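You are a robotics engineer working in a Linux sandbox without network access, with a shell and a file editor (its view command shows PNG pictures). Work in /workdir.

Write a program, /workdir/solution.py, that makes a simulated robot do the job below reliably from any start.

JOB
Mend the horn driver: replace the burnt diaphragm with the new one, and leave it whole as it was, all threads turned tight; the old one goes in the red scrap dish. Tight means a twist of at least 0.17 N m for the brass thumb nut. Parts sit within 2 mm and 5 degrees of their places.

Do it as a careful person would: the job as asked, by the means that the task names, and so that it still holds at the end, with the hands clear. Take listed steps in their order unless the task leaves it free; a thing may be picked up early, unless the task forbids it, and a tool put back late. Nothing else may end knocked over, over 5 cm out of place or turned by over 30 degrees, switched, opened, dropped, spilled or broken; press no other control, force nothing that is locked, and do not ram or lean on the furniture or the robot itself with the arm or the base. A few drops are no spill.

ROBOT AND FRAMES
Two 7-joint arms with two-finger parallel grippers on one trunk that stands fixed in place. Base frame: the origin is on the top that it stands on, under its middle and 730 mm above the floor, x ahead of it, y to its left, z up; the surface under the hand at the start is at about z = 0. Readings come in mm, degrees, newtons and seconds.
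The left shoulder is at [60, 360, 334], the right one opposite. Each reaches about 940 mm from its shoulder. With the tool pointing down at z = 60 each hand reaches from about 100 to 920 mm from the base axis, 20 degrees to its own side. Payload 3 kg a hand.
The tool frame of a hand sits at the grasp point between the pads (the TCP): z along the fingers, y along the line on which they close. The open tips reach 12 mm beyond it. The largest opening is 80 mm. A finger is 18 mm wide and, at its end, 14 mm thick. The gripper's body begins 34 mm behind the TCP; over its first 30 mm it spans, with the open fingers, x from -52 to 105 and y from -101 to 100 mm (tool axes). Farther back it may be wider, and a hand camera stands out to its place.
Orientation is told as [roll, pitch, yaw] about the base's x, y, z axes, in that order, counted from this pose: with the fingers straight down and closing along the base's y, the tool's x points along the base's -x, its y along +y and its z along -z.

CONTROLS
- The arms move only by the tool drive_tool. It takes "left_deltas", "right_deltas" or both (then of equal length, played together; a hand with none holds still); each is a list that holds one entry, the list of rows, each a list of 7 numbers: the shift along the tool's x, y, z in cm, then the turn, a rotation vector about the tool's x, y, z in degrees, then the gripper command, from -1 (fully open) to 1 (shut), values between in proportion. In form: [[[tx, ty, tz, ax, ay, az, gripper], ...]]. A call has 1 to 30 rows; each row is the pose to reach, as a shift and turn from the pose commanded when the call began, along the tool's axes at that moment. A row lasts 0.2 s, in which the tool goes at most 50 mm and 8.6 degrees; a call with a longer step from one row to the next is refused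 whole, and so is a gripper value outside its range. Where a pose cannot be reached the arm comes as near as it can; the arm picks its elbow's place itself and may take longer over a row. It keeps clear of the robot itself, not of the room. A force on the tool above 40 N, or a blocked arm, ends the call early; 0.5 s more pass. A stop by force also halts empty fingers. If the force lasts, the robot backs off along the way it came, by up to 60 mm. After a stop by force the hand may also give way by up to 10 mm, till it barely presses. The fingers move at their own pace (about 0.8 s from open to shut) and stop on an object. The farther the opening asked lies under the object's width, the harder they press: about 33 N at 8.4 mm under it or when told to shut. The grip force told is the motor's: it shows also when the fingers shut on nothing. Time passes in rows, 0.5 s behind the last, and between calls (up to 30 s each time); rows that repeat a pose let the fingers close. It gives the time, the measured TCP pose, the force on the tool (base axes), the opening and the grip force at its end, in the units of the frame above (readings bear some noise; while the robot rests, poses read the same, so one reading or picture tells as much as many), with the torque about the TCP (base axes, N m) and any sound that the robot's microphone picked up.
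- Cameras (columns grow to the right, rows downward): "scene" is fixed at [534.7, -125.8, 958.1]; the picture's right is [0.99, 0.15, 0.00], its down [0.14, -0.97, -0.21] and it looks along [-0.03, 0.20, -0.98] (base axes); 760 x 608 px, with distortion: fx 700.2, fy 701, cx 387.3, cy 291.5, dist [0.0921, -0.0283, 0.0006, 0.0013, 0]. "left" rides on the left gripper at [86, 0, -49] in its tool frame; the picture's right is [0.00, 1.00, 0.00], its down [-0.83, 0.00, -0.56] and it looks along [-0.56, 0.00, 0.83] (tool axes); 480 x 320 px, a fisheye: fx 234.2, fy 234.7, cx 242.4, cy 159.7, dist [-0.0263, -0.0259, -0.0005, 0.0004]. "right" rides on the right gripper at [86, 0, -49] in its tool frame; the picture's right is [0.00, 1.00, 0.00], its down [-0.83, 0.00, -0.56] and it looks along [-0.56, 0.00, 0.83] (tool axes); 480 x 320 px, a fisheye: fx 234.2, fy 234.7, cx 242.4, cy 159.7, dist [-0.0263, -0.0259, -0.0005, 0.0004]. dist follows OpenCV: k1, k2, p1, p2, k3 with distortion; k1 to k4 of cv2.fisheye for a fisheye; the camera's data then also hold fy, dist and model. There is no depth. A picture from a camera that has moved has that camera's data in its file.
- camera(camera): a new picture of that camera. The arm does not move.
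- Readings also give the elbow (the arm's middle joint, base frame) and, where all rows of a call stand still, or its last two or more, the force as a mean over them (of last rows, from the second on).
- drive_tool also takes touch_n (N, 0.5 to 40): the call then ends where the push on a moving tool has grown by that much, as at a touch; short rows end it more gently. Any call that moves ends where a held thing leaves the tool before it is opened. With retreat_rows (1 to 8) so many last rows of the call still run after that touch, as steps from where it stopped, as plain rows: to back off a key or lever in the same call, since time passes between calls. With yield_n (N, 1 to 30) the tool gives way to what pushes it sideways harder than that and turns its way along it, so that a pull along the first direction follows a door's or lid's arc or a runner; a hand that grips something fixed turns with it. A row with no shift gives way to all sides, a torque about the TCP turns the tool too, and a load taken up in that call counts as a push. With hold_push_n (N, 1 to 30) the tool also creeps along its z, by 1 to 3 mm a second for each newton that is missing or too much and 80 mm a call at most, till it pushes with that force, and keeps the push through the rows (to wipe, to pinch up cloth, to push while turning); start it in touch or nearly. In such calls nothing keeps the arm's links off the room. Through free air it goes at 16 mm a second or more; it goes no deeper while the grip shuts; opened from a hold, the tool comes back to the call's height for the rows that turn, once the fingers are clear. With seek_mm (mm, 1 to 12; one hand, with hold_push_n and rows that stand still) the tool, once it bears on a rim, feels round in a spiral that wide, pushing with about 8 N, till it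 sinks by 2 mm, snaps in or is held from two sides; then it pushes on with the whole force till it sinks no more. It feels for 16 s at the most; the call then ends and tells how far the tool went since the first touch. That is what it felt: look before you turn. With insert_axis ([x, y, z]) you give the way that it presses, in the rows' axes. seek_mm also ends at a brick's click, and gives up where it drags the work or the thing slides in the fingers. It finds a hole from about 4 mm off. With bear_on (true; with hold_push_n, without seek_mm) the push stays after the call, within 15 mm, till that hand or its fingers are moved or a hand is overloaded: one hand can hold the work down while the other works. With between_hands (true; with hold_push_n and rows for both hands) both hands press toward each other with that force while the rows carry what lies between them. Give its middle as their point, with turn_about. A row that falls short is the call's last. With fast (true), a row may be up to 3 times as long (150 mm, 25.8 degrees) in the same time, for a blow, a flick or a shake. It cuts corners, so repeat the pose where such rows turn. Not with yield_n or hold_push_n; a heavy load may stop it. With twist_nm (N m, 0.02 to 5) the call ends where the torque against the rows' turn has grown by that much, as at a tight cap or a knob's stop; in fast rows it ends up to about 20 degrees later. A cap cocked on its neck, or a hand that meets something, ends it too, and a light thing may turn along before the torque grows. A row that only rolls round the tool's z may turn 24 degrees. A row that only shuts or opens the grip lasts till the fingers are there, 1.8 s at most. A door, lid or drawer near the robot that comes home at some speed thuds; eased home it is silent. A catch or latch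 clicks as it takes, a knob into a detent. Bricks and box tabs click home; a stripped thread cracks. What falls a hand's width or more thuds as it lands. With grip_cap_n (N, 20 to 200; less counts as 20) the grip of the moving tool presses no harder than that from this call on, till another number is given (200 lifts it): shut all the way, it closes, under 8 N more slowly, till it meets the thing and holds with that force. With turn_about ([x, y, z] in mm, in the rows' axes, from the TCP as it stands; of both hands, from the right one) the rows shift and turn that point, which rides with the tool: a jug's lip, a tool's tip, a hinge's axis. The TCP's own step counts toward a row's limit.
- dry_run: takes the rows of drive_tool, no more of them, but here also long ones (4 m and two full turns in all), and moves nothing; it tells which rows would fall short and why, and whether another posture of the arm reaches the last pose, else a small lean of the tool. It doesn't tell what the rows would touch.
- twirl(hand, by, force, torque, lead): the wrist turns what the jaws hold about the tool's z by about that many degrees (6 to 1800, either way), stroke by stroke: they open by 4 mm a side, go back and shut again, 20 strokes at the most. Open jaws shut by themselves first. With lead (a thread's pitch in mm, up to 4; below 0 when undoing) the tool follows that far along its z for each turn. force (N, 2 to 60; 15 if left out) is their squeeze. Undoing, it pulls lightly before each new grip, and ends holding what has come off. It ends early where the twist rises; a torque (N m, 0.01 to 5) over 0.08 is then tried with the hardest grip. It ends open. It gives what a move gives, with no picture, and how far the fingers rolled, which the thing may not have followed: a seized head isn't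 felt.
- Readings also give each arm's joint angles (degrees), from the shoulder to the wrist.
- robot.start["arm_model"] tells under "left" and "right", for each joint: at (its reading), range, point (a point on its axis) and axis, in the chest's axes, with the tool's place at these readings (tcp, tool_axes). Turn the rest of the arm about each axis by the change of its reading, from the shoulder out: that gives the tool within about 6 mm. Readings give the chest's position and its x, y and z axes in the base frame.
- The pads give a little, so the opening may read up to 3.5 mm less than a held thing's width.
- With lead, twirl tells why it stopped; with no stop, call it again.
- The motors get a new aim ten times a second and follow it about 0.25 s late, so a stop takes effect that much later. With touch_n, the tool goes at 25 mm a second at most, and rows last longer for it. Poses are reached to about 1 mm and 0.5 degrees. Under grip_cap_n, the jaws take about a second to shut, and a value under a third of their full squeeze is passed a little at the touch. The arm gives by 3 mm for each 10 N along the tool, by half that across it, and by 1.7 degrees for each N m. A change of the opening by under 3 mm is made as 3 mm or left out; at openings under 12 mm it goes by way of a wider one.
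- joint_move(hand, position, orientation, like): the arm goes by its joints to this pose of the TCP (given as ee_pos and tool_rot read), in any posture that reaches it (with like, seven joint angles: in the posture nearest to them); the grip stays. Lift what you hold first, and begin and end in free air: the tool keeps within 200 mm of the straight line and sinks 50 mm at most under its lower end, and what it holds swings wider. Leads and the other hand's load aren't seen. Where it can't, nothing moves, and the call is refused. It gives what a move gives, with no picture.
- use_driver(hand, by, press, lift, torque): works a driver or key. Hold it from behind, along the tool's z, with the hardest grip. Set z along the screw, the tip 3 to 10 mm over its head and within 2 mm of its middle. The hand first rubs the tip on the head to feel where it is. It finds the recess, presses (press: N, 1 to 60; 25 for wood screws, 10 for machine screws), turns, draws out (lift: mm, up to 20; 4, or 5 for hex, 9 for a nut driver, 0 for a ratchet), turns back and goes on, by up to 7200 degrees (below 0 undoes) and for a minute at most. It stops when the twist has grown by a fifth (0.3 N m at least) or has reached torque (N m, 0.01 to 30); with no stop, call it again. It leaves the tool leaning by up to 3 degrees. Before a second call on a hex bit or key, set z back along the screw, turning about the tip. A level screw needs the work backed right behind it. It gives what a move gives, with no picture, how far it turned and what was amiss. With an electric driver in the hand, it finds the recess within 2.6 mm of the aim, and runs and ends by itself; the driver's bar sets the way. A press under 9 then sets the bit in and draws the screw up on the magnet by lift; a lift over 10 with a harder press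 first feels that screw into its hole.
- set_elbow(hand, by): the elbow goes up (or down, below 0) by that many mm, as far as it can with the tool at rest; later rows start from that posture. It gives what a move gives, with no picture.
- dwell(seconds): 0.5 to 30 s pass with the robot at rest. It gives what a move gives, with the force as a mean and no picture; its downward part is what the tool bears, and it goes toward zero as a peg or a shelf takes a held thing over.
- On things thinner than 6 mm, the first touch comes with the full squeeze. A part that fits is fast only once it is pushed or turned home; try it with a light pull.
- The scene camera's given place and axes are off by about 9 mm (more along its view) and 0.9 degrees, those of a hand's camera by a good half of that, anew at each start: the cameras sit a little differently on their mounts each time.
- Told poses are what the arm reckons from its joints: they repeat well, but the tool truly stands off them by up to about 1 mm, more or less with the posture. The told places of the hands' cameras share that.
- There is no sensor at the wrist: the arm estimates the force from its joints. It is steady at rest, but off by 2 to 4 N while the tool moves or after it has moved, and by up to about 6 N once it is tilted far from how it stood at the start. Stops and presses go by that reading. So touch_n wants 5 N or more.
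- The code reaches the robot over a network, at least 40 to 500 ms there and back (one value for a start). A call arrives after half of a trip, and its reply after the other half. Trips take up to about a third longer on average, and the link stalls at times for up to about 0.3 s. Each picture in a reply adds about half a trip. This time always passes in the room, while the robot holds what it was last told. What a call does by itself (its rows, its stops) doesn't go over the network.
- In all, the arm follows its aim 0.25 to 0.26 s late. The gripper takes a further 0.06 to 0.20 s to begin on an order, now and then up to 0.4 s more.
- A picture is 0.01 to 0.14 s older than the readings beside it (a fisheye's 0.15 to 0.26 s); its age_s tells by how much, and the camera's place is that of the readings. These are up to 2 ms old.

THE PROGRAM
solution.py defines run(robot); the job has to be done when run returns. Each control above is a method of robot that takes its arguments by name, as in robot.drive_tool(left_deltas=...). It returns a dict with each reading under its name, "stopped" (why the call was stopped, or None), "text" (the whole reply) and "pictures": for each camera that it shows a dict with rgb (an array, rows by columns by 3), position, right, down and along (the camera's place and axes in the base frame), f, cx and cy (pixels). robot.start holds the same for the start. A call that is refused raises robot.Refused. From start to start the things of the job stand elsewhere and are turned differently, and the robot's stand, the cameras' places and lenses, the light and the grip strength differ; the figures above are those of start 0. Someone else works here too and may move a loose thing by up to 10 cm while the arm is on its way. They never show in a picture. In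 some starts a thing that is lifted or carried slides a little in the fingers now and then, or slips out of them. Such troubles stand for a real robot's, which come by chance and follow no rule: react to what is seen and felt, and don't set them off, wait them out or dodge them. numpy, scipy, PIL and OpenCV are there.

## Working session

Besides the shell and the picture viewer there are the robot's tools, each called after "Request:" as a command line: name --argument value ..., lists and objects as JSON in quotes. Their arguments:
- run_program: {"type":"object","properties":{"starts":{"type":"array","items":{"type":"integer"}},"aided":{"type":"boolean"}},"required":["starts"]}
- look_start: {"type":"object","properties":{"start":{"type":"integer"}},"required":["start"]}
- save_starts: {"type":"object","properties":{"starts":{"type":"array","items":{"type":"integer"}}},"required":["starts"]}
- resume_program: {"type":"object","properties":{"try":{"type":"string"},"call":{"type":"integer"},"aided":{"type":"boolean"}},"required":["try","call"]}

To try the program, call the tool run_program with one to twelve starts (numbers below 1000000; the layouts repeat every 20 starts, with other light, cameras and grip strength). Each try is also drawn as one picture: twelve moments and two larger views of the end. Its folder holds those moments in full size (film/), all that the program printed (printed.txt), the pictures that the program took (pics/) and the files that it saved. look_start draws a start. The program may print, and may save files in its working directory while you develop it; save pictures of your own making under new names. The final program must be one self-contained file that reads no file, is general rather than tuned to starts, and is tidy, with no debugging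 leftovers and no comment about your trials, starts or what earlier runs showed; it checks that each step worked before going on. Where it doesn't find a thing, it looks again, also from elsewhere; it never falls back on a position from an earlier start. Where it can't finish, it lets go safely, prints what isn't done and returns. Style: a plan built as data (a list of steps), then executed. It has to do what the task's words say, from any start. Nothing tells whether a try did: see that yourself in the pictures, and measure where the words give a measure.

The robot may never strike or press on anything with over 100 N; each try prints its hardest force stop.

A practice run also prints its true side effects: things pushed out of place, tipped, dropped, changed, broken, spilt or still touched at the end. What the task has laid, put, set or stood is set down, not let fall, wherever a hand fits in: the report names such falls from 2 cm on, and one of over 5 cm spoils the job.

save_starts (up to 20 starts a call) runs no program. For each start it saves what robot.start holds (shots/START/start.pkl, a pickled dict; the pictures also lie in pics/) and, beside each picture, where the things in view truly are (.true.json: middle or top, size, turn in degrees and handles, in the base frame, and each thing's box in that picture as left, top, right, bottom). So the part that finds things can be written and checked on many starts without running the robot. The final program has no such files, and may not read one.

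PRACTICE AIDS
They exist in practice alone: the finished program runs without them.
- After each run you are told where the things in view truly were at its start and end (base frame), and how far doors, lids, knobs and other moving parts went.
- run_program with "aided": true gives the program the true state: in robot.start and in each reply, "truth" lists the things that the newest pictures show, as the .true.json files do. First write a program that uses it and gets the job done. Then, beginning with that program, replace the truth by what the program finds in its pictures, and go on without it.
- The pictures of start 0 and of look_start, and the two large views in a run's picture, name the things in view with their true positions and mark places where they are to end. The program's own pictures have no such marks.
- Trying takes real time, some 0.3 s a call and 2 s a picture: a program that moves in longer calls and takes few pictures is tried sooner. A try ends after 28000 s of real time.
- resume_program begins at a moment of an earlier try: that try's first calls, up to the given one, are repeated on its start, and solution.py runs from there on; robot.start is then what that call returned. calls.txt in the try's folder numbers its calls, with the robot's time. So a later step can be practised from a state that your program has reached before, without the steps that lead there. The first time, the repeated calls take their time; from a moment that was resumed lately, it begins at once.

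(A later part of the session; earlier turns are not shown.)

```bash
cd /workdir/dev; ls -la; wc -l p1_vision.py p2_job.py mock.py; cat p1_vision.py
```

```text
total 256
drwxr-xr-x 2 agent agent  4096 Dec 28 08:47 .
drwxr-xr-x 8 agent agent  4096 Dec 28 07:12 ..
-rw-r--r-- 1 agent agent  3419 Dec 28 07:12 base.py
-rw-r--r-- 1 agent agent  1401 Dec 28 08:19 cal1.py
-rw-r--r-- 1 agent agent  3497 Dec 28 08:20 cal2.py
-rw-r--r-- 1 agent agent  1499 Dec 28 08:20 cal3.py
-rw-r--r-- 1 agent agent   594 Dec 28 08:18 chroma.py
-rw-r--r-- 1 agent agent  2389 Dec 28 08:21 col.py
-rw-r--r-- 1 agent agent   956 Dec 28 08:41 draw.py
-rw-r--r-- 1 agent agent   666 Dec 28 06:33 e1.py
-rw-r--r-- 1 agent agent   518 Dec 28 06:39 e2.py
-rw-r--r-- 1 agent agent  2302 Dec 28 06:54 e3.py
-rw-r--r-- 1 agent agent  7016 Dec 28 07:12 e4.py
-rw-r--r-- 1 agent agent  1643 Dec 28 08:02 e5.py
-rw-r--r-- 1 agent agent 11589 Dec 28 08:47 mock.py
-rw-r--r-- 1 agent agent  4832 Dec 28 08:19 mounts.pkl
-rw-r--r-- 1 agent agent   840 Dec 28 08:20 mounts2.pkl
-rw-r--r-- 1 agent agent 24993 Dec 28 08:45 p1_vision.py
-rw-r--r-- 1 agent agent 29665 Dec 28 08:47 p2_job.py
-rw-r--r-- 1 agent agent 54658 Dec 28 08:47 prog.py
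-rw-r--r-- 1 agent agent   844 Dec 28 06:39 sheet.py
-rwxr-xr-x 1 agent agent   331 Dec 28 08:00 short.sh
-rw-r--r-- 1 agent agent   393 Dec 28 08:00 snaps.py
-rw-r--r-- 1 agent agent   565 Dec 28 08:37 t1.py
-rw-r--r-- 1 agent agent  1005 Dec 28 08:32 t2.py
-rw-r--r-- 1 agent agent   676 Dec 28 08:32 t3.py
-rw-r--r-- 1 agent agent  1458 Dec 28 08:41 t4.py
-rw-r--r-- 1 agent agent   470 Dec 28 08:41 t5.py
-rw-r--r-- 1 agent agent  1531 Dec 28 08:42 t6.py
-rw-r--r-- 1 agent agent  1390 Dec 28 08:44 t7.py
-rw-r--r-- 1 agent agent  1603 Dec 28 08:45 t8.py
-rw-r--r-- 1 agent agent   532 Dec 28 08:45 t9.py
-rw-r--r-- 1 agent agent  5793 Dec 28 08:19 vis0.py
  554 p1_vision.py
  633 p2_job.py
  159 mock.py
 1346 total
"""Replace the burnt diaphragm of the horn driver, working with the right hand.

Lengths are in mm, angles in degrees. A pose is [x, y, z, yaw, lean_x, lean_y]:
a place, a turn about the upright axis, then a lean (a rotation vector about the
base's x and y). A part's pose is that of the middle of its foot; the hand's is
that of its grasp point, with x ahead (away from its camera), y along the jaws
and z up.
"""
from dataclasses import dataclass, replace

import cv2
import numpy as np
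from scipy.optimize import least_squares
from scipy.spatial.transform import Rotation

X, Y, Z, YAW, LEAN_X, LEAN_Y = range(6)
TOOL_AXES = np.diag([-1.0, 1.0, -1.0])


class Trouble(Exception):
    """Something did not go as planned; the step may be tried again."""


# ---------------------------------------------------------------- geometry

def axes_of(pose):
    lean = Rotation.from_rotvec([pose[LEAN_X], pose[LEAN_Y], 0], degrees=True)
    return (lean * Rotation.from_euler("z", pose[YAW], degrees=True)).as_matrix()


def to_base(pose, points):
    return np.asarray(points, float) @ axes_of(pose).T + pose[:3]


def to_local(pose, points):
    return (np.asarray(points, float) - pose[:3]) @ axes_of(pose)


def pose_of(place, axes):
    up = axes[:, Z]
    side = np.hypot(up[X], up[Y]) + 1e-9
    lean = np.array([-up[Y], up[X], 0]) * np.degrees(np.arctan2(side, up[Z])) / side
    level = Rotation.from_rotvec(-lean, degrees=True).as_matrix() @ axes
    return np.r_[place, np.degrees(np.arctan2(level[Y, X], level[X, X])), lean[:2]]


def seen_from(frame, pose):
    """The pose in the frame of another."""
    return pose_of(to_local(frame, pose[:3]), axes_of(frame).T @ axes_of(pose))


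def carried(frame, pose):
    """The pose in the base frame of a thing that has the given one in another frame."""
    return pose_of(to_base(frame, pose[:3]), axes_of(frame) @ axes_of(pose))


def upright(place, z, yaw):
    return np.array([place[X], place[Y], z, yaw, 0.0, 0.0])


def shifted(pose, x=0.0, y=0.0, z=0.0):
    """The pose moved along its own axes."""
    return np.r_[to_base(pose, [x, y, z]), pose[3:]]


def raised(pose, z):
    return np.r_[pose[:2], z, pose[3:]]


def pitched(pose, angle):
    """An upright pose leant about its own y."""
    return np.r_[pose[:4], angle * axes_of(pose)[:2, Y]]


def turned_to(pose, yaw):
    return np.r_[pose[:3], yaw, pose[4:]]


def apart(a, b):
    return np.hypot(a[X] - b[X], a[Y] - b[Y])


def tilt_of(pose):
    return np.hypot(pose[LEAN_X], pose[LEAN_Y])


def nearest_turn(yaw, wanted, period):
    return wanted + (yaw - wanted + period / 2) % period - period / 2


def grid_around(place, radius, step):
    ticks = np.arange(-radius, radius + step / 2, step)
    return np.stack(np.meshgrid(place[X] + ticks, place[Y] + ticks), -1)


def at_height(grid, z):
    return np.concatenate([grid, np.broadcast_to(z, grid.shape[:-1])[..., None]], -1)


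def disc(radius, z, inner=0.0, step=2.0):
    grid = grid_around((0, 0), radius, step)
    distance = np.linalg.norm(grid, axis=-1)
    return at_height(grid[(distance >= inner) & (distance <= radius)], z)


# ---------------------------------------------------------------- the things

# A colour is told by three tones: log(R/G), log(G/B) and log brightness.
MAT_TONES = np.array([-0.05, 0.32, 4.5])
WOOD_OVER_MAT = np.array([0.35, 0.20, 0.37])
GREY_TONES = np.array([-0.135, -0.25])
# The span of each tone for each material, counted from the board's wood.
MATERIALS = {
    "wood": ((-0.08, 0.08), (-0.12, 0.15), (-1.0, 1.0)),
    "mat": ((-0.60, -0.26), (-0.45, -0.05), (-1.5, 1.0)),
    "brass": ((-0.10, 0.35), (0.28, 2.00), (-2.0, 1.0)),
    "ring": ((0.40, 1.00), (-0.04, 0.45), (-1.5, 1.0)),
    "dish": ((0.33, 1.30), (-0.50, -0.08), (-1.8, 1.0)),
    "felt": ((-0.21, -0.06), (-0.36, -0.14), (-0.6, 1.0)),
    "black": ((-0.28, 0.00), (-0.60, -0.17), (-3.0, -0.6)),
    "scorched": ((-0.40, 0.60), (-0.60, 0.40), (-4.0, -1.15)),
    "paper": ((-0.22, -0.04), (-0.40, -0.10), (-0.9, 1.0)),
    "grey": ((-0.26, -0.04), (-0.60, -0.15), (-3.0, 1.0)),
}


@dataclass(frozen=True)
class Shape:
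    """What a thing looks like, in its own frame."""
    patches: tuple      # rings of colour: material, z, inner and outer radius, weight
    rims: tuple = ()    # round edges: x, y, radius, z, side seen, channel, its sign inside
    solids: tuple = ()  # cylinders that hide edges: x, y, radius, bottom, top
    period: float = 0   # the turn after which it looks the same; 0 if it is round
    least: float = 0.4  # the colour score from which a place is worth a closer look

    @property
    def core(self):
        return replace(self, rims=tuple(rim for rim in self.rims if rim[:2] == (0, 0)), period=0)


@dataclass(frozen=True)
class Kind:
    """A loose part: its looks, how it is held and where it sits in the driver."""
    shape: Shape
    radius: float
    height: float
    grip_z: float        # the grasp point over its foot
    seat_z: float        # its foot over the table when it rests in the driver
    entry_z: float       # its foot where it first meets the driver
    squash: float = 0.0  # how far a soft part is pinched


BOARD_TOP, BOARD_HALF, BOARD_MIDDLE = 9.0, (275.0, 110.0), (0.0, -5.0)
DISH_FLOOR, DISH_RIM, DISH_HALF = 13.0, 31.0, (47.5, 65.0)
PLATE_TOP, COVER_TOP, STUD_TOP, STUD_X = 55.0, 79.0, 92.0, 39.0
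BASE_TOP, BASE_HALF, LEAFLET_TOP = 17.0, 52.0, 265.0
THREAD_PITCH, THREAD_TURNS = 1.0, 6.0
STUDS = (-STUD_X, STUD_X)

MAGNET = Shape(
    patches=(("grey", PLATE_TOP, 25, 44, 0.5), ("wood", BOARD_TOP, 85, 100, 0.5)),
    rims=((0, 0, 48.1, 54.7, "all", "pale", 1),
          *((x, y, 2.75, 17.5, "all", "light", 1) for x in (-44, 44) for y in (-44, 44))),
    solids=((0, 0, 48, 17, PLATE_TOP), (0, 0, 27, PLATE_TOP, COVER_TOP),
            *((x, 0, 9, PLATE_TOP, COVER_TOP) for x in STUDS),
            *((x, 0, 12, COVER_TOP, 93) for x in STUDS)),
    period=90, least=0.65)
WHOLE_DRIVER = replace(
    MAGNET, period=180,
    rims=(*MAGNET.rims, (0, 0, 26.85, 78.7, "far", "light", -1),
          *((x, 0, 12.2, 93, "far", "yellow", 1) for x in STUDS),
          *((x, 0, 3.25, 93, "all", "light", -1) for x in STUDS)))
DISH = Shape(patches=(("dish", 22, 26, 42, 1.0), ("dish", 22, 88, 98, -1.0)), least=0.5)

NUT = Kind(
    Shape(patches=(("brass", 10, 4, 11, 1.0), ("brass", 10, 19, 25, -1.0)),
          rims=((0, 0, 12.15, 14, "far", "yellow", 1), (0, 0, 3.15, 14, "all", "light", -1),
                (0, 0, 12.0, 3, "near", "yellow", 1)), least=0.3),
    radius=12.2, height=14, grip_z=14,
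    seat_z=COVER_TOP + THREAD_PITCH * THREAD_TURNS, entry_z=STUD_TOP)
COVER = Kind(
    Shape(patches=(("black", 18, 0, 24, 1.0), ("black", 18, 36, 50, -1.0)),
          rims=((0, 0, 26.8, 24, "far", "light", -1), (0, 0, 26.8, 0, "near", "light", -1),
                *((x, 0, 8.85, 24, "far", "light", -1) for x in STUDS),
                *((x, 0, 8.85, 0, "near", "light", -1) for x in STUDS),
                *((x, 0, 3.2, 24, "all", "light", -1) for x in STUDS)),
          solids=((0, 0, 26.8, 0, 24.6),
                  *((x * k, 0, r, 0, 24.6) for x in STUDS for k, r in ((1, 8.8), (0.75, 8.5)))),
          period=180),
    radius=26.8, height=24, grip_z=15, seat_z=PLATE_TOP, entry_z=STUD_TOP)
PAD = Kind(
    Shape(patches=(("felt", 9, 0, 17, 1.0), ("felt", 9, 26, 32, -0.6)),
          rims=((0, 0, 20.1, 12, "far", "pale", 1), (0, 0, 20.1, 3.5, "near", "pale", 1))),
    radius=20.1, height=12, grip_z=15.5, seat_z=63, entry_z=66, squash=10)
DIAPHRAGM = Kind(
    Shape(patches=(("ring", 13, 13, 21, 1.0), ("ring", 13, 29, 35, -1.0)),
          rims=((0, 0, 22, 17, "far", "warm", 1), (0, 0, 21.5, 6, "near", "warm", 1),
                (0, 0, 15.4, 17, "all", None, 1)), least=0.3),
    radius=22, height=17, grip_z=18.5, seat_z=49, entry_z=PLATE_TOP)

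# The hand: how far its tips reach, and the edge of a tip as its camera sees it.
TIP_REACH = 12.0
FINGER_HALF, FINGER_THICK, TIP_EDGE_Z = 9.0, 14.0, -8.9
BODY_X, BODY_HALF, BODY_Z = (-105.0, 52.0), 101.0, 34.0


# ---------------------------------------------------------------- seeing

def sample(image, pixels):
    pixels = pixels.astype(np.float32)
    return cv2.remap(image, pixels[..., 0], pixels[..., 1], cv2.INTER_LINEAR,
                     borderMode=cv2.BORDER_REPLICATE)


class Camera:
    """What has been learnt about a camera: its true seat, and the green mat's colour in it."""

    def __init__(self):
        self.mount = np.zeros(6)
        self.mat = MAT_TONES

    def balance(self, tones):
        """The tones counted from those of the board's wood."""
        some = tones[::3, ::3].reshape(-1, 3)
        for width in (0.15, 0.10, 0.07):
            alike = np.linalg.norm(some[:, :2] - self.mat[:2], axis=1) < width
            if alike.mean() > 0.03:
                self.mat = np.median(some[alike], axis=0)
        return (tones - self.mat - WOOD_OVER_MAT).astype(np.float32)


class View:
    """One picture, with the hand's pose, opening and load if it is from the hand's camera."""

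    def __init__(self, picture, camera, hand=None, opening=0.0, load=None):
        self.picture, self.camera = picture, camera
        self.hand, self.opening, self.load = hand, opening, load
        axes = np.array([picture["right"], picture["down"], picture["along"]], float).T
        self.axes = Rotation.from_matrix(axes).as_matrix()
        self.rgb = cv2.GaussianBlur(picture["rgb"].astype(np.float32), (0, 0), 0.6)
        red, green, blue = np.log(self.rgb + 5).transpose(2, 0, 1)
        light = np.log(self.rgb.mean(2) + 5)
        self.tones = camera.balance(np.dstack([red - green, green - blue, light]))
        tint = np.linalg.norm(self.tones[..., :2] - GREY_TONES, axis=2).astype(np.float32)
        self.channels = {"yellow": green - blue, "warm": red - blue, "light": light,
                         "tint": tint, "pale": light - 4 * tint}

    def frame(self):
        mount = self.camera.mount
        turn = Rotation.from_rotvec(mount[3:], degrees=True).as_matrix()
        return self.picture["position"] + self.axes @ mount[:3], self.axes @ turn

    def project(self, points):
        eye, axes = self.frame()
        x, y, z = np.moveaxis((points - eye) @ axes, -1, 0)
        picture, k = self.picture, self.picture["dist"]
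        if picture["model"] == "fisheye":
            side = np.hypot(x, y) + 1e-9
            angle = np.arctan2(side, z)
            gain = angle * np.polyval([k[3], k[2], k[1], k[0], 1], angle ** 2) / side
        else:
            gain = np.polyval([k[4], k[1], k[0], 1], np.minimum((x * x + y * y) / z ** 2, 1)) / z
        return np.stack([picture["cx"] + picture["f"] * gain * x,
                         picture["cy"] + picture["fy"] * gain * y], -1)

    def sees(self, points):
        """Which points lie in the picture and are not behind the fingers or their load."""
        height, width = self.rgb.shape[:2]
        pixels = self.project(points)
        seen = np.all((pixels > 3) & (pixels < (width - 4, height - 4)), -1)
        if self.hand is None:
            return seen
        seen &= np.linalg.norm(pixels - (width / 2, height / 2), axis=-1) < 0.47 * width
        eye = to_local(self.hand, self.frame()[0])
        rays = to_local(self.hand, points) - eye

        def crossing(x):
            share = (x - eye[X]) / np.maximum(rays[..., X], 1e-6)
            return share < 1, eye[Y] + share * rays[..., Y], eye[Z] + share * rays[..., Z]

        for x in (-FINGER_HALF, FINGER_HALF):
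            behind, y, z = crossing(x)
            seen &= ~(behind & (z > TIP_EDGE_Z - 2) & (np.abs(y) > self.opening / 2 - 1))
        seen &= crossing(0.0)[2] < 18
        if self.load is not None:
            seen &= crossing(-self.load[0])[2] < -self.load[1]
        return seen

    def share_of(self, material, points):
        """How much each point of a grid looks like the material, from 0 to 1."""
        tones = sample(self.tones, self.project(points))
        low, high = np.array(MATERIALS[material]).T
        inside = np.minimum(tones - low, high - tones) / (0.06, 0.08, 0.3)
        return (np.clip(inside + 0.5, 0, 1).prod(-1) * self.sees(points)).astype(np.float32)


def spots(views, shape, place, radius, levels):
    """Poses near the place where the colours suit a thing with its foot at one of the levels."""
    step = 2.0 if radius < 250 else 3.0
    grid = grid_around(place, radius + max(patch[3] for patch in shape.patches), step)
    scores = np.zeros((len(levels), *grid.shape[:2]), np.float32)
    for material, z, inner, outer, weight in shape.patches:
        distance = np.linalg.norm(grid_around((0, 0), step * np.ceil(outer / step), step), axis=-1)
        ring = ((distance >= inner) & (distance <= outer)).astype(np.float32)
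        for score, level in zip(scores, levels):
            share = np.mean([view.share_of(material, at_height(grid, level + z))
                             for view in views], axis=0)
            score += weight * cv2.filter2D(share, -1, ring / ring.sum())
    scores[:, np.linalg.norm(grid - place[:2], axis=-1) > radius] = 0
    found = []
    while scores.max() > shape.least and len(found) < 5:
        layer, row, column = np.unravel_index(scores.argmax(), scores.shape)
        found.append(upright(grid[row, column], levels[layer], place[YAW]))
        scores[:, np.linalg.norm(grid - grid[row, column], axis=-1) < 2 * shape.patches[0][3]] = 0
    return found


def coloured(views, pose, material, z, inner, outer):
    """How much a ring at that height of a thing looks like the material, where it is in sight."""
    points = to_base(pose, disc(outer, z, inner))[None]
    seen = max(sum(view.sees(points).sum() for view in views), points.shape[1] / 4)
    return sum(view.share_of(material, points).sum() for view in views) / seen


def outline(shape, eye):
    """Points on the rims in sight from the eye, their outward normals and their rims' numbers."""
    points, normals, numbers = [], [], []
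    for number, (x, y, radius, z, side, _, _) in enumerate(shape.rims):
        angles = np.linspace(0, 2 * np.pi, int(np.clip(2.5 * radius, 20, 90)), endpoint=False)
        normal = np.stack([np.cos(angles), np.sin(angles), 0 * angles], 1)
        point = np.array([x, y, z]) + radius * normal
        near = ((eye - point) * normal).sum(1) > 0
        keep = {"near": near, "far": ~near, "all": near | ~near}[side]
        beside = point + (0, 0, 1) if side == "all" else point + 0.8 * normal
        for solid in shape.solids:
            keep = keep & ~blocked(beside, eye, solid)
        points.append(point[keep])
        normals.append(normal[keep])
        numbers.append(np.full(keep.sum(), number))
    return np.concatenate(points), np.concatenate(normals), np.concatenate(numbers)


def blocked(points, eye, solid):
    x, y, radius, bottom, top = solid
    rays, start = eye - points, points[:, :2] - (x, y)
    low, high = (np.clip((z - points[:, Z]) / rays[:, Z], 0, 1) for z in (bottom, top))
    closest = -(start * rays[:, :2]).sum(1) / ((rays[:, :2] ** 2).sum(1) + 1e-9)
    passing = start + np.clip(closest, low, high)[:, None] * rays[:, :2]
    return (np.linalg.norm(passing, axis=1) < radius) & (points[:, Z] < top - 0.5)


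class Edges:
    """The edges that a picture shows within reach (in pixels) of where model points should be."""

    def __init__(self, view, pose, points, tangents, normals, cues, reach):
        self.view, self.points = view, points
        pixels = view.project(to_base(pose, points))
        along = view.project(to_base(pose, points + 0.1 * tangents)) - pixels
        along /= np.linalg.norm(along, axis=1)[:, None] + 1e-12
        across = along[:, ::-1] * (1, -1)
        outward = view.project(to_base(pose, points + 0.1 * normals)) - pixels
        across *= np.sign((outward * across).sum(1))[:, None]
        steps = np.arange(-reach - 3, reach + 3.25, 0.5)
        lines = pixels[:, None] + across[:, None] * steps[:, None]

        def profile(image, rows):
            return sum(sample(image, lines[rows] + k * along[rows, None]) for k in (-1, 0, 1)) / 3

        every = np.arange(len(points))
        slope = np.linalg.norm(np.gradient(profile(view.rgb, every), 0.5, axis=1), axis=2)
        contrast = slope / 60
        for name, image in view.channels.items():
            rows = [row for row in every if cues[row][0] == name]
            if rows:
                values = profile(image, rows) * np.array([[cues[row][1]] for row in rows])
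                contrast[rows, 2:-2] = values[:, :-4] - values[:, 4:]
        nearness = np.exp(-0.5 * (steps / (0.8 * reach)) ** 2) * (np.abs(steps) <= reach)
        best = np.clip((contrast * nearness).argmax(1), 6, len(steps) - 7)
        strength = contrast[every, best]
        window = np.arange(-2, 3)
        best = best + slope[every[:, None], best[:, None] + window].argmax(1) - 2
        peak = slope[every[:, None], best[:, None] + window]
        peak = peak - peak.min(1)[:, None] + 1e-6
        self.offsets = steps[best] + 0.5 * (peak @ window) / peak.sum(1)
        self.found, self.across = pixels + across * self.offsets[:, None], across
        self.weights = np.clip(strength / 0.15, 0, 1) * (strength > 0.05)

    def misfit(self, pose):
        gaps = self.view.project(to_base(pose, self.points)) - self.found
        return (gaps * self.across).sum(1) * self.weights

    def hits(self, within):
        return (np.abs(self.offsets) < within) & (self.weights > 0)


def edges_of(views, shape, pose, reach, pinch=1.0):
    """The edges of a thing in each view that shows some of it; pinch narrows it along its y."""
    result = []
    for view in views:
        points, normals, numbers = outline(shape, to_local(pose, view.frame()[0]))
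        tangents = np.cross((0, 0, 1), normals) * (1, pinch, 1)
        points = points * (1, pinch, 1)
        seen = view.sees(to_base(pose, points))
        if seen.any():
            cues = [shape.rims[number][5:] for number in numbers[seen]]
            result.append(
                Edges(view, pose, points[seen], tangents[seen], normals[seen], cues, reach))
    return result


def support(views, shape, pose, within=1.2, pinch=1.0):
    """The share of a thing's outline that shows where the pose puts it, in the poorest view."""
    edges = edges_of(views, shape, pose, within + 1, pinch)
    if len(edges) < len(views):
        return 0.0
    return min(each.hits(within).sum() / max(len(each.points), 30) for each in edges)


def solve(misfit, count, softness):
    """The change of so many numbers that makes the misfit least, heeding outliers little."""
    return least_squares(lambda change: np.r_[misfit(change), 0.01 * change], np.zeros(count),
                         loss="cauchy", f_scale=softness, max_nfev=12).x


def changed(pose, free, change):
    pose = np.array(pose, float)
    pose[list(free)] += change
    return pose


def fit(views, shape, pose, free, reaches=(5, 3, 2)):
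    """The pose that lays the thing's outline on the pictures; only the free numbers change."""
    for reach in reaches:
        edges = edges_of(views, shape, pose, reach)
        if edges:
            pose = changed(pose, free, solve(
                lambda change: np.concatenate(
                    [each.misfit(changed(pose, free, change)) for each in edges]),
                len(free), reach / 4))
    return pose


def fit_roughly(views, shape, pose, radius, rise):
    """The pose moved, by up to radius sideways and rise in height, to the strongest outline."""
    shifts = np.concatenate([disc(radius, z, step=1.5) for z in np.arange(-rise, rise + 1, 3.0)])
    scores = np.zeros(len(shifts))
    for view in views:
        points, normals, numbers = outline(shape, to_local(pose, view.frame()[0]))
        for number, (*_, channel, sign) in enumerate(shape.rims):
            rows = np.flatnonzero((numbers == number) & view.sees(to_base(pose, points)))[::2]
            if channel and rows.size:
                inside, outside = (
                    sample(view.channels[channel], view.project(
                        to_base(pose, points[rows] + side * normals[rows]) + shifts[:, None]))
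                    for side in (-1.3, 1.3))
                scores += np.tanh(sign * (inside - outside) / 0.15).sum(1)
    return np.r_[pose[:3] + shifts[scores.argmax()], pose[3:]]


def fit_middle(views, shape, pose, radius, rise):
    """Fit the place of a thing by the rims round its axis."""
    pose = fit_roughly(views, shape.core, pose, radius, rise)
    return fit(views, shape.core, pose, (X, Y, Z), (3, 2))


def fit_turn(views, shape, pose, radius, rise):
    """Fit a thing that is not round: first its middle, then its turn, then both."""
    pose = fit_middle(views, shape, pose, radius, rise)
    yaws = pose[YAW] + np.arange(-shape.period / 2, shape.period / 2, 3.0)
    pose[YAW] = max(yaws, key=lambda yaw: support(views, shape, turned_to(pose, yaw), 2.5))
    return fit(views, shape, pose, (X, Y, Z, YAW))


def fit_lying(views, shape, pose):
    """Fit a loose part, which may lean any way; also tell how much of its outline shows."""
    free = (X, Y, Z, LEAN_X, LEAN_Y) + ((YAW,) if shape.period else ())
    leans = [pose[4:]] + [25 * np.array([np.cos(a), np.sin(a)]) for a in np.arange(6) * np.pi / 3]
    middle = to_base(pose, (0, 0, shape.patches[0][1]))
    best, best_support = pose, -1.0
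    for lean in leans:
        guess = shifted(np.r_[middle, pose[YAW], lean], z=-shape.patches[0][1])
        guess = (fit_turn if shape.period else fit_roughly)(views, shape, guess, 10, 9)
        guess = fit(views, shape, guess, free)
        share = support(views, shape, guess)
        if share > best_support + 0.03:
            best, best_support = guess, share
        if best_support > 0.75:
            break
    return best, best_support


def tip_edges(view, reach):
    """The edges of both fingertips, which tie the camera to the hand."""
    points = np.array([(-FINGER_HALF, side * (view.opening / 2 + y), TIP_EDGE_Z)
                       for side in (-1, 1) for y in np.arange(3.0, 8.5, 0.5)])
    tangents, normals = (np.tile(axis, (len(points), 1)) for axis in ((0, 1, 0), (0, 0, -1)))
    return Edges(view, view.hand, points, tangents, normals, [("light", -1)] * len(points), reach)


def calibrate(views, poses):
    """Learn the hand camera's seat from views of the whole driver, each with its own fit."""
    camera, pose, free = views[0].camera, poses[0], (X, Y, Z, YAW)
    for reach in (None, 5, 3, 2, 2):
        if reach is None:
            edges = [each for view, own in zip(views, poses)
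                     for each in edges_of([view], WHOLE_DRIVER, own, 2)]
            tips = []
        else:
            edges = edges_of(views, WHOLE_DRIVER, pose, reach)
            tips = [tip_edges(view, 2 * reach) for view in views]
        mount = camera.mount

        def misfit(change):
            camera.mount = mount + change[4:]
            return np.concatenate([each.misfit(changed(pose, free, change[:4])) for each in edges]
                                  + [each.misfit(each.view.hand) for each in tips]
                                  + [0.05 * camera.mount, [0.3 * (pose[Z] + change[Z])]])

        change = solve(misfit, 10, (reach or 20) / 4)
        camera.mount, pose = mount + change[4:], changed(pose, free, change[:4])
    return pose


def dish_pose(view, place, level):
    """The dish as a whole red rectangle round the place, with y along its length; or None."""
    step, radius = 2.0, 150.0
    grid = at_height(grid_around(place, radius, step), level + DISH_RIM - 3)
    red = (view.share_of("dish", grid) > 0.4).astype(np.uint8)
    red = cv2.morphologyEx(red, cv2.MORPH_OPEN, np.ones((3, 3)))
    contours, _ = cv2.findContours(red, cv2.RETR_EXTERNAL, cv2.CHAIN_APPROX_SIMPLE)
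    if not contours:
        return None
    middle, size, angle = cv2.minAreaRect(max(contours, key=cv2.contourArea))
    if np.abs(np.sort(size) * step - 2 * np.array(DISH_HALF)).max() > 16:
        return None
    return upright(grid[0, 0, :2] + step * np.array(middle), level,
                   angle if size[0] < size[1] else angle + 90)


def tall_things(views, driver):
    """Points on what stands beside the board, such as the leaflet, which leans back from its foot."""
    step = 6.0
    grid = at_height(grid_around(driver, 450, step), driver[Z])
    paper = np.max([view.share_of("paper", grid) for view in views], axis=0) > 0.5
    paper = (paper & ~over_board(driver, grid, 25)).astype(np.uint8)
    paper = cv2.morphologyEx(paper, cv2.MORPH_OPEN, np.ones((3, 3)))
    paper = cv2.morphologyEx(paper, cv2.MORPH_CLOSE, np.ones((31, 31)))
    depth = step * cv2.distanceTransform(paper, cv2.DIST_L2, 3)
    return at_height(grid[..., :2], np.minimum(2.5 * depth, LEAFLET_TOP))[depth > 0]


def over_board(driver, points, margin=0.0):
    inside = np.abs(to_local(driver, points)[..., :2] - BOARD_MIDDLE) - BOARD_HALF
    return inside.max(-1) < margin
```

```bash
cd /workdir/dev; sed -n 1,420p p2_job.py
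```

```text
# ---------------------------------------------------------------- the arms

SHOULDER = (60.0, -360.0)
WRIST_TURNS = (-95.0, 185.0)  # the hand's usable yaws, counted from the arm's heading
LEFT_REST = (520.0, 480.0, 420.0)


def heading_to(place):
    return np.degrees(np.arctan2(place[Y] - SHOULDER[Y], place[X] - SHOULDER[X]))


def usable_yaws(place, wanted, spacing):
    """Yaws so far apart that the wrist can take at the place, nearest to the wanted one first."""
    low, high = heading_to(place) + np.array(WRIST_TURNS)
    yaws = wanted + np.arange(-720, 720, spacing)
    return sorted(yaws[(yaws >= low) & (yaws <= high)], key=lambda yaw: abs(yaw - wanted))


def crowding(hand, opening, points):
    """How far the points come into the room that the fingers and the gripper's body need."""
    x, y, z = to_local(hand, points).T
    fingers = np.max([abs(x) - FINGER_HALF, abs(y) - opening / 2 - FINGER_THICK,
                      -TIP_REACH - z], axis=0)
    body = np.max([BODY_X[0] - x, x - BODY_X[1], abs(y) - BODY_HALF, BODY_Z - z], axis=0)
    return max(0.0, 5 - fingers.min(initial=5), 10 - body.min(initial=10))


class Arm:
    """One arm. It keeps the pose last commanded, its aim, since rows count from there."""

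    def __init__(self, robot, side):
        self.robot, self.side, self.reply = robot, side, robot.start
        self.aim, self.asked_opening = self.pose, min(self.read("opening"), 80.0)

    def read(self, name):
        return self.reply[f"{self.side}_{name}"]

    @property
    def pose(self):
        turn = Rotation.from_euler("xyz", self.read("tool_rot"), degrees=True)
        pose = pose_of(self.read("ee_pos"), turn.as_matrix())
        return turned_to(pose, nearest_turn(pose[YAW], heading_to(pose) + np.mean(WRIST_TURNS), 360))

    def drive(self, path, **options):
        """Run through (pose, opening) pairs, one a row; tell whether nothing stopped the hand."""
        axes, turn, rows = axes_of(self.aim) @ TOOL_AXES, np.zeros(3), []
        for pose, opening in path:
            short = Rotation.from_matrix(axes.T @ axes_of(pose) @ TOOL_AXES).as_rotvec(degrees=True)
            long = short * (1 - 360 / max(np.linalg.norm(short), 1.0))
            turn = long if np.linalg.norm(long - turn) < np.linalg.norm(short - turn) else short
            row = np.r_[(pose[:3] - self.aim[:3]) @ axes / 10, turn, 1 - opening / 40]
            rows.append(row.round(4).tolist())
        self.reply = self.robot.drive_tool(**{f"{self.side}_deltas": [rows]}, **options)
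        self.aim, self.asked_opening = path[-1]
        if self.reply["stopped"] or "hold_push_n" in options:
            self.aim = self.pose
        return not self.reply["stopped"]

    def move(self, pose, step=30.0, **options):
        """Go straight to the pose at so many mm a row; tell whether nothing stopped the hand."""
        change = pose - self.aim
        count = max(np.linalg.norm(change[:3]) / step, (abs(change[YAW]) + tilt_of(change)) / 8)
        poses = [*np.linspace(self.aim, pose, int(count) + 2)[1:], pose]
        return all(self.drive([(each, self.asked_opening) for each in poses[k:k + 20]], **options)
                   for k in range(0, len(poses), 20))

    def settle(self, pose):
        """Take out what the hand falls short of the pose by."""
        for _ in range(2):
            if 0.4 < apart(self.pose, pose) < 3:
                self.aim = np.r_[self.pose[:2], self.aim[2:]]
                self.move(pose)

    def jaws(self, opening, **options):
        self.drive([(self.aim, min(opening, 80.0))], **options)

    def seek(self):
        """Feel round for the hole under what the hand bears on, and push it home."""
        self.drive([(self.aim, self.asked_opening)] * 2, hold_push_n=8, seek_mm=4)

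    def stroke(self, start, turn, rise, force, pace=23.5):
        """Open round a nut, wind back to the start yaw, grip with the force and turn it."""
        def rolled(pose, yaw, rise, pace):
            count = int(abs(yaw - pose[YAW]) / pace) + 1
            return np.linspace(pose, shifted(turned_to(pose, yaw), z=rise), count + 1)[1:]

        wide = 2 * NUT.radius + 10
        back = rolled(self.aim, start, 0.0, 23.5)
        forth = rolled(back[-1], start + turn, rise, pace)
        path = [(pose, wide) for pose in (self.aim, *back)]
        path += [(pose, 0.0) for pose in (back[-1], *forth)]
        if not self.drive(path, grip_cap_n=force):
            raise Trouble("the hand was stopped while turning a nut")

    def holds(self, kind):
        width = 2 * kind.radius
        return (width - 1.5 * kind.squash - 5 < self.read("opening") < width + 3
                and self.read("finger_force") > 3)


# ---------------------------------------------------------------- the job

CARRY_Z, SURVEY_Z = 135.0, 290.0
LIGHT_GRIP, HARD_GRIP = 21.0, 38.0
TIGHT_TWIST = 0.22  # N m, with a margin over the 0.17 asked for
FLAT, SEEN = 6.0, 0.5  # the tilt that counts as none; the share of an outline that must show
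# Places to lay parts down and places to search from, in the driver's frame.
PARKING = ((-225, -62), (-225, 25), (-135, 20), (-135, -62), (225, -62), (225, 25), (135, 20))
LOOKOUTS = ((0, 0), (170, -60), (-170, -60), (300, 0), (-300, 0))
# Views for calibration: the yaw from the arm's heading, the hand's height, its pitch.
CALIBRATION_VIEWS = ((0, 220, 0), (-90, 160, 0), (0, 140, 0), (0, 150, -20), (90, 150, 0))


@dataclass(eq=False)
class Part:
    name: str
    kind: Kind
    seat_x: float = 0.0      # where it belongs on the line through the studs
    shiny: bool = None       # whether its dome shines, for a diaphragm
    pose: np.ndarray = None  # where it was last seen or put


class Job:
    """What is known of the bench, and the steps that the plan is made of."""

    def __init__(self, robot):
        self.robot = robot
        self.arm, self.left = Arm(robot, "right"), Arm(robot, "left")
        self.camera, self.scene_camera = Camera(), Camera()
        self.parts = {part.name: part for part in (
            Part("near nut", NUT, -STUD_X), Part("far nut", NUT, STUD_X),
            Part("cover", COVER), Part("felt pad", PAD),
            Part("burnt diaphragm", DIAPHRAGM, shiny=False),
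            Part("new diaphragm", DIAPHRAGM, shiny=True))}
        self.driver, self.dish, self.tall = None, None, np.zeros((0, 3))
        self.held, self.hold = None, None  # the part in the hand, and its pose in the hand's frame

    # ------------------------------------------------------------ moving about

    def move(self, pose, **options):
        arrived = self.arm.move(pose, **options)
        self.check_held()
        return arrived

    def check_held(self):
        if self.held is not None and not self.arm.holds(self.held.kind):
            part, self.held = self.held, None
            part.pose = upright(self.arm.pose, self.driver[Z] + BOARD_TOP, self.arm.pose[YAW])
            raise Trouble(f"the {part.name} slipped out of the fingers")

    def rise(self):
        if self.arm.aim[Z] < CARRY_Z - 1:
            self.move(raised(self.arm.aim, CARRY_Z), step=15)

    def travel(self, pose):
        """Go to a pose by way of the carrying height."""
        self.rise()
        arrived = self.move(raised(pose, max(pose[Z], CARRY_Z)))
        if arrived and pose[Z] < CARRY_Z:
            arrived = self.move(pose, step=5, touch_n=10)
        if not arrived or np.linalg.norm((self.arm.pose - pose)[:3]) > 4:
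            raise Trouble("the hand did not get where it was sent")

    def obstacles(self, place, but):
        """The top points of each thing round the place."""
        ground = at_height(grid_around(place, 130, 4), self.driver[Z]).reshape(-1, 3)
        ground[over_board(self.driver, ground), Z] += BOARD_TOP
        base = at_height(grid_around((0, 0), BASE_HALF, 4), BASE_TOP).reshape(-1, 3)
        studs = np.array([(x, 0, STUD_TOP) for x in STUDS])
        things = [ground, self.tall, to_base(self.driver, np.r_[base, disc(48, PLATE_TOP)]),
                  to_base(self.driver, studs)]
        if self.dish is not None:
            tray = at_height(grid_around((0, 0), DISH_HALF[Y], 2.5), DISH_RIM).reshape(-1, 3)
            beyond = (np.abs(tray[:, :2]) - DISH_HALF).max(1)
            things.append(to_base(self.dish, tray[(beyond <= 0) & (beyond > -6)]))
        return things + [to_base(part.pose, disc(part.kind.radius, part.kind.height))
                         for part in self.parts.values()
                         if part.pose is not None and part not in (but, self.held)]

    def roomiest(self, hands, opening, but=None):
        """Of some poses for the hand, best liked first, the one that keeps clearest of things."""
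        things = self.obstacles(hands[0], but)
        costs = [sum(crowding(hand, opening, points) ** 2 for points in things) + 0.3 * rank
                 for rank, hand in enumerate(hands)]
        return hands[int(np.argmin(costs))]

    # ------------------------------------------------------------ looking

    def snap(self):
        picture = self.robot.camera(camera="right")["pictures"]["right"]
        load = None if self.held is None else (self.held.kind.radius + 2, 6 - self.hold[Z])
        return View(picture, self.camera, self.arm.pose, self.arm.read("opening"), load)

    def look(self, hand):
        self.travel(hand)
        return self.snap()

    def views_of(self, place, height=CARRY_Z):
        """Two pictures of the place from different sides."""
        hands = [shifted(upright(place, height, yaw), x=30)
                 for yaw in usable_yaws(place, self.driver[YAW], 30)]
        last = self.roomiest(hands, 80)
        others = [hand for hand in hands if 45 < abs(hand[YAW] - last[YAW]) < 135]
        first = self.roomiest(sorted(others, key=lambda hand: -hand[YAW]), 80)
        return [self.look(first), self.look(last)]

    def likely_places(self, shape, last):
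        """Where a thing may be: where it was, then wherever its colours show from higher up."""
        if last is not None:
            yield last
        centre = self.driver if last is None else last
        lookouts = sorted((shifted(self.driver, x, y) for x, y in LOOKOUTS),
                          key=lambda lookout: apart(lookout, centre))
        tried = []
        for lookout in lookouts:
            for yaw in usable_yaws(lookout, self.driver[YAW], 180):
                view = self.look(upright(lookout, 230, yaw))
                found = spots([view], shape, lookout, 240, [self.driver[Z] + BOARD_TOP])
                for spot in sorted(found, key=lambda spot: apart(spot, centre)):
                    standing = np.linalg.norm(self.tall[:, :2] - spot[:2], axis=1) < 8
                    if not standing.any() and all(apart(spot, old) > 15 for old in tried):
                        tried.append(spot)
                        yield spot

    def search(self, name, shape, last, levels, identify, height=CARRY_Z):
        """The pose of a thing and the pictures that show it; identify fits and judges a guess."""
        for place in self.likely_places(shape, last):
            views = self.views_of(place, height)
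            for guess in [place] + spots(views, shape, place, 60, self.driver[Z] + np.array(levels)):
                pose = identify(views, guess)
                if pose is not None:
                    return pose, views
        raise Trouble(f"the {name} was not found")

    def find_driver(self):
        def identify(views, guess):
            pose = fit_turn(views, MAGNET, turned_to(guess, self.driver[YAW]), 15, 0)
            pose = fit(views, MAGNET, upright(pose, self.driver[Z], pose[YAW]), (X, Y, YAW), (3, 2))
            return pose if support(views, MAGNET, pose) > SEEN else None

        self.driver, views = self.search("driver", MAGNET, self.driver, [0], identify)
        return views

    def find_dish(self):
        def identify(views, guess):
            poses = [dish_pose(view, guess, self.driver[Z]) for view in views]
            return next((pose for pose in poses[::-1] if pose is not None), None)

        self.dish, _ = self.search("scrap dish", DISH, self.dish, [0], identify, height=190)

    def find(self, part):
        """Update where the part lies, and give the pictures that show it."""
        shape = part.kind.shape

        def identify(views, guess):
            if apart(guess, self.seat_of(part)) < 12:
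                self.driver = fit(views, MAGNET, self.driver, (X, Y, YAW))
                pose = fit_middle(views, shape, self.seat_of(part), 4, 6)
                if (self.in_seat(part, pose) and support(views, shape.core, pose) > SEEN
                        and self.may_be(part, views, pose)):
                    return self.at_rest(part, views, pose)
            pose, share = fit_lying(views, shape, guess)
            if share > SEEN and self.may_be(part, views, pose):
                return self.at_rest(part, views, pose)
            return None

        part.pose, views = self.search(part.name, shape, part.pose, range(0, 100, 9), identify)
        return views

    def may_be(self, part, views, pose):
        """Whether a fitted outline has the part's colours and is not that of its like."""
        if not -10 < pose[Z] < 110 or coloured(views, pose, *part.kind.shape.patches[0][:4]) < 0.4:
            return False
        if part.shiny is not None:
            return part.shiny == (coloured(views, pose, "scorched", 12, 0, 10) < 0.5)
        return not any(other is not part and other.kind is part.kind
                       and apart(other.pose, pose) < other.kind.radius
                       for other in self.parts.values())

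    def at_rest(self, part, views, pose):
        """A fitted pose made exact where the part lies flat on something known."""
        if tilt_of(pose) > FLAT:
            return pose
        levels = self.driver[Z] + np.array([0, BOARD_TOP, DISH_FLOOR, COVER_TOP, part.kind.seat_z])
        level = levels[np.abs(levels - pose[Z]).argmin()]
        pose = upright(pose, level if abs(level - pose[Z]) < 2 else pose[Z], pose[YAW])
        return self.refit(part, views, pose)

    def shape_at(self, part, pose):
        """In the driver only a part's round middle stands out."""
        return part.kind.shape.core if self.in_seat(part, pose) else part.kind.shape

    def refit(self, part, views, pose):
        shape = self.shape_at(part, pose)
        return fit(views, shape, pose, (X, Y, YAW) if shape.period else (X, Y), (3, 2))

    def seat_of(self, part):
        return shifted(self.driver, x=part.seat_x, z=part.kind.seat_z)

    def in_seat(self, part, pose):
        """Whether the pose is the part's place; a nut may be anywhere on its thread."""
        seat, period = self.seat_of(part), part.kind.shape.period
        lowest = seat[Z] - (THREAD_PITCH * THREAD_TURNS if part.kind is NUT else 0)
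        turn = nearest_turn(pose[YAW] - seat[YAW], 0, period) if period else 0
        return (apart(pose, seat) < 1.8 and lowest - 3 < pose[Z] < seat[Z] + 2
                and tilt_of(pose) < FLAT and abs(turn) < 4)

    def is_seated(self, part):
        return self.in_seat(part, part.pose)

    # ------------------------------------------------------------ taking and putting

    def reach_for(self, part, views):
        """Bring the open fingers round a part that the pictures show, after a closer look."""
        kind = part.kind
        opening = min(2 * kind.radius + 16, 80)
        wanted = nearest_turn(part.pose[YAW], self.driver[YAW], 180) if kind.shape.period else None
        yaws = (usable_yaws(part.pose, self.driver[YAW], 15) if wanted is None
                else usable_yaws(part.pose, wanted, 180))
        hand = self.roomiest([shifted(turned_to(part.pose, yaw), z=kind.grip_z) for yaw in yaws],
                             opening, part)
        self.arm.jaws(opening)
        self.travel(shifted(hand, z=28))
        view = self.snap()
        if support([view], self.shape_at(part, part.pose), part.pose, 3.0) < SEEN:
            raise Trouble(f"the {part.name} is no longer where it was")
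        part.pose = self.refit(part, [*views, view], part.pose)
        hand = shifted(turned_to(part.pose, hand[YAW]), z=kind.grip_z)
        self.move(shifted(hand, z=6), step=4, touch_n=8)
        self.move(hand, step=1.5, touch_n=6)
        if np.linalg.norm((self.arm.pose - hand)[:3]) > 3.5:
            raise Trouble(f"the fingers met something on the way to the {part.name}")
        self.arm.settle(hand)

    def note_hold(self, part):
        """The jaws have centred the part along their line; the rest is as it was seen."""
        self.held, self.hold = part, seen_from(self.arm.pose, part.pose)
        self.hold[Y] = 0.0

    def take(self, part, views):
        kind = part.kind
        self.reach_for(part, views)
        self.arm.jaws(2 * kind.radius - kind.squash if kind.squash else 0, grip_cap_n=LIGHT_GRIP)
        if not self.arm.holds(kind):
            raise Trouble(f"the fingers did not get hold of the {part.name}")
        self.note_hold(part)
        hand = self.arm.aim
        clear = 8 + (kind.entry_z - kind.seat_z if apart(hand, self.driver) < 60 else 0)
        if not self.move(hand + (0, 0, clear, 0, 0, 0), step=3, touch_n=15):
            self.move(hand, step=2, touch_n=10)
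            self.held = None
            raise Trouble(f"the {part.name} is stuck")
        self.rise()

    def hand_for(self, pose):
        """The hand's pose that puts the held part at the pose."""
        axes = axes_of(pose) @ axes_of(self.hold).T
        hand = pose_of(pose[:3] - axes @ self.hold[:3], axes)
        return turned_to(hand, nearest_turn(hand[YAW], pose[YAW], 360))

    def placings(self, pose, spacing):
        """The hand's poses that put the held part there, turned by multiples of the spacing."""
        twist = nearest_turn(self.hold[YAW], 0, 180) if self.held.kind.shape.period else 0
        self.hold[YAW] = twist
        return [self.hand_for(turned_to(pose, yaw)) for yaw in usable_yaws(pose, pose[YAW], spacing)]

    def measure_slide(self):
        """See how far the held part has slid down between the fingers, and allow for it."""
        view, kind = self.snap(), self.held.kind
        view.load = None
        pinch = min(1.0, view.opening / (2 * kind.radius)) if kind.squash else 1.0
        holds = [self.hold - (0, 0, slide, 0, 0, 0) for slide in np.arange(0, 10, 0.5)]
        shares = [support([view], kind.shape, carried(view.hand, hold), 1.0, pinch) for hold in holds]
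        best = int(np.argmax(shares))
        if shares[best] > max(shares[:4]) + 0.15:
            self.hold = holds[best]

    def release(self, pose):
        part, self.held = self.held, None
        part.pose = pose
        self.arm.jaws(2 * part.kind.radius + 12)
        self.rise()

    def set_down(self, hand):
        """Lower the held part till it bears, about where the hand has that pose, and let go."""
        self.travel(hand + (0, 0, 12, 0, 0, 0))
        if self.move(hand - (0, 0, 6, 0, 0, 0), step=1, touch_n=6):
            raise Trouble(f"there is nothing under the {self.held.name}")
        self.release(carried(hand, self.hold))

    def lay_aside(self):
        """Set the held part on a bare place of the board."""
        others = [part.pose for part in self.parts.values()
                  if part is not self.held and part.pose is not None]
        for x, y in PARKING:
            spot = shifted(self.driver, x, y, BOARD_TOP)
            if all(apart(spot, other) > 70 for other in others):
                hand = self.roomiest(self.placings(spot, 180), 80)
                view = self.look(raised(hand, CARRY_Z))
                if coloured([view], spot, "wood", 0, 0, 36) > 0.85:
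                    return self.set_down(hand)
        raise Trouble("there is no bare place on the board")

    # ------------------------------------------------------------ the steps

    def survey(self):
        """Move the left arm aside, find the driver, and calibrate the hand's camera on it."""
        rest = upright(LEFT_REST, LEFT_REST[Z], self.left.aim[YAW])
        self.left.move(upright(self.left.aim, rest[Z], rest[YAW]))
        self.left.move(rest)
        self.arm.jaws(80)
        self.move(upright(self.arm.aim, max(self.arm.aim[Z], SURVEY_Z), self.arm.aim[YAW]))
        scene = View(self.robot.camera(camera="scene")["pictures"]["scene"], self.scene_camera)
        ahead = [upright((x, y), 0, 0) for x, y in ((450, 0), (450, -250), (450, 200), (650, -100))]
        for place in spots([scene], MAGNET, ahead[0], 400, [0]) + ahead:
            view = self.look(upright(place, SURVEY_Z, heading_to(place)))
            pose = self.driver_in(view, place, 220)
            if pose is not None:
```

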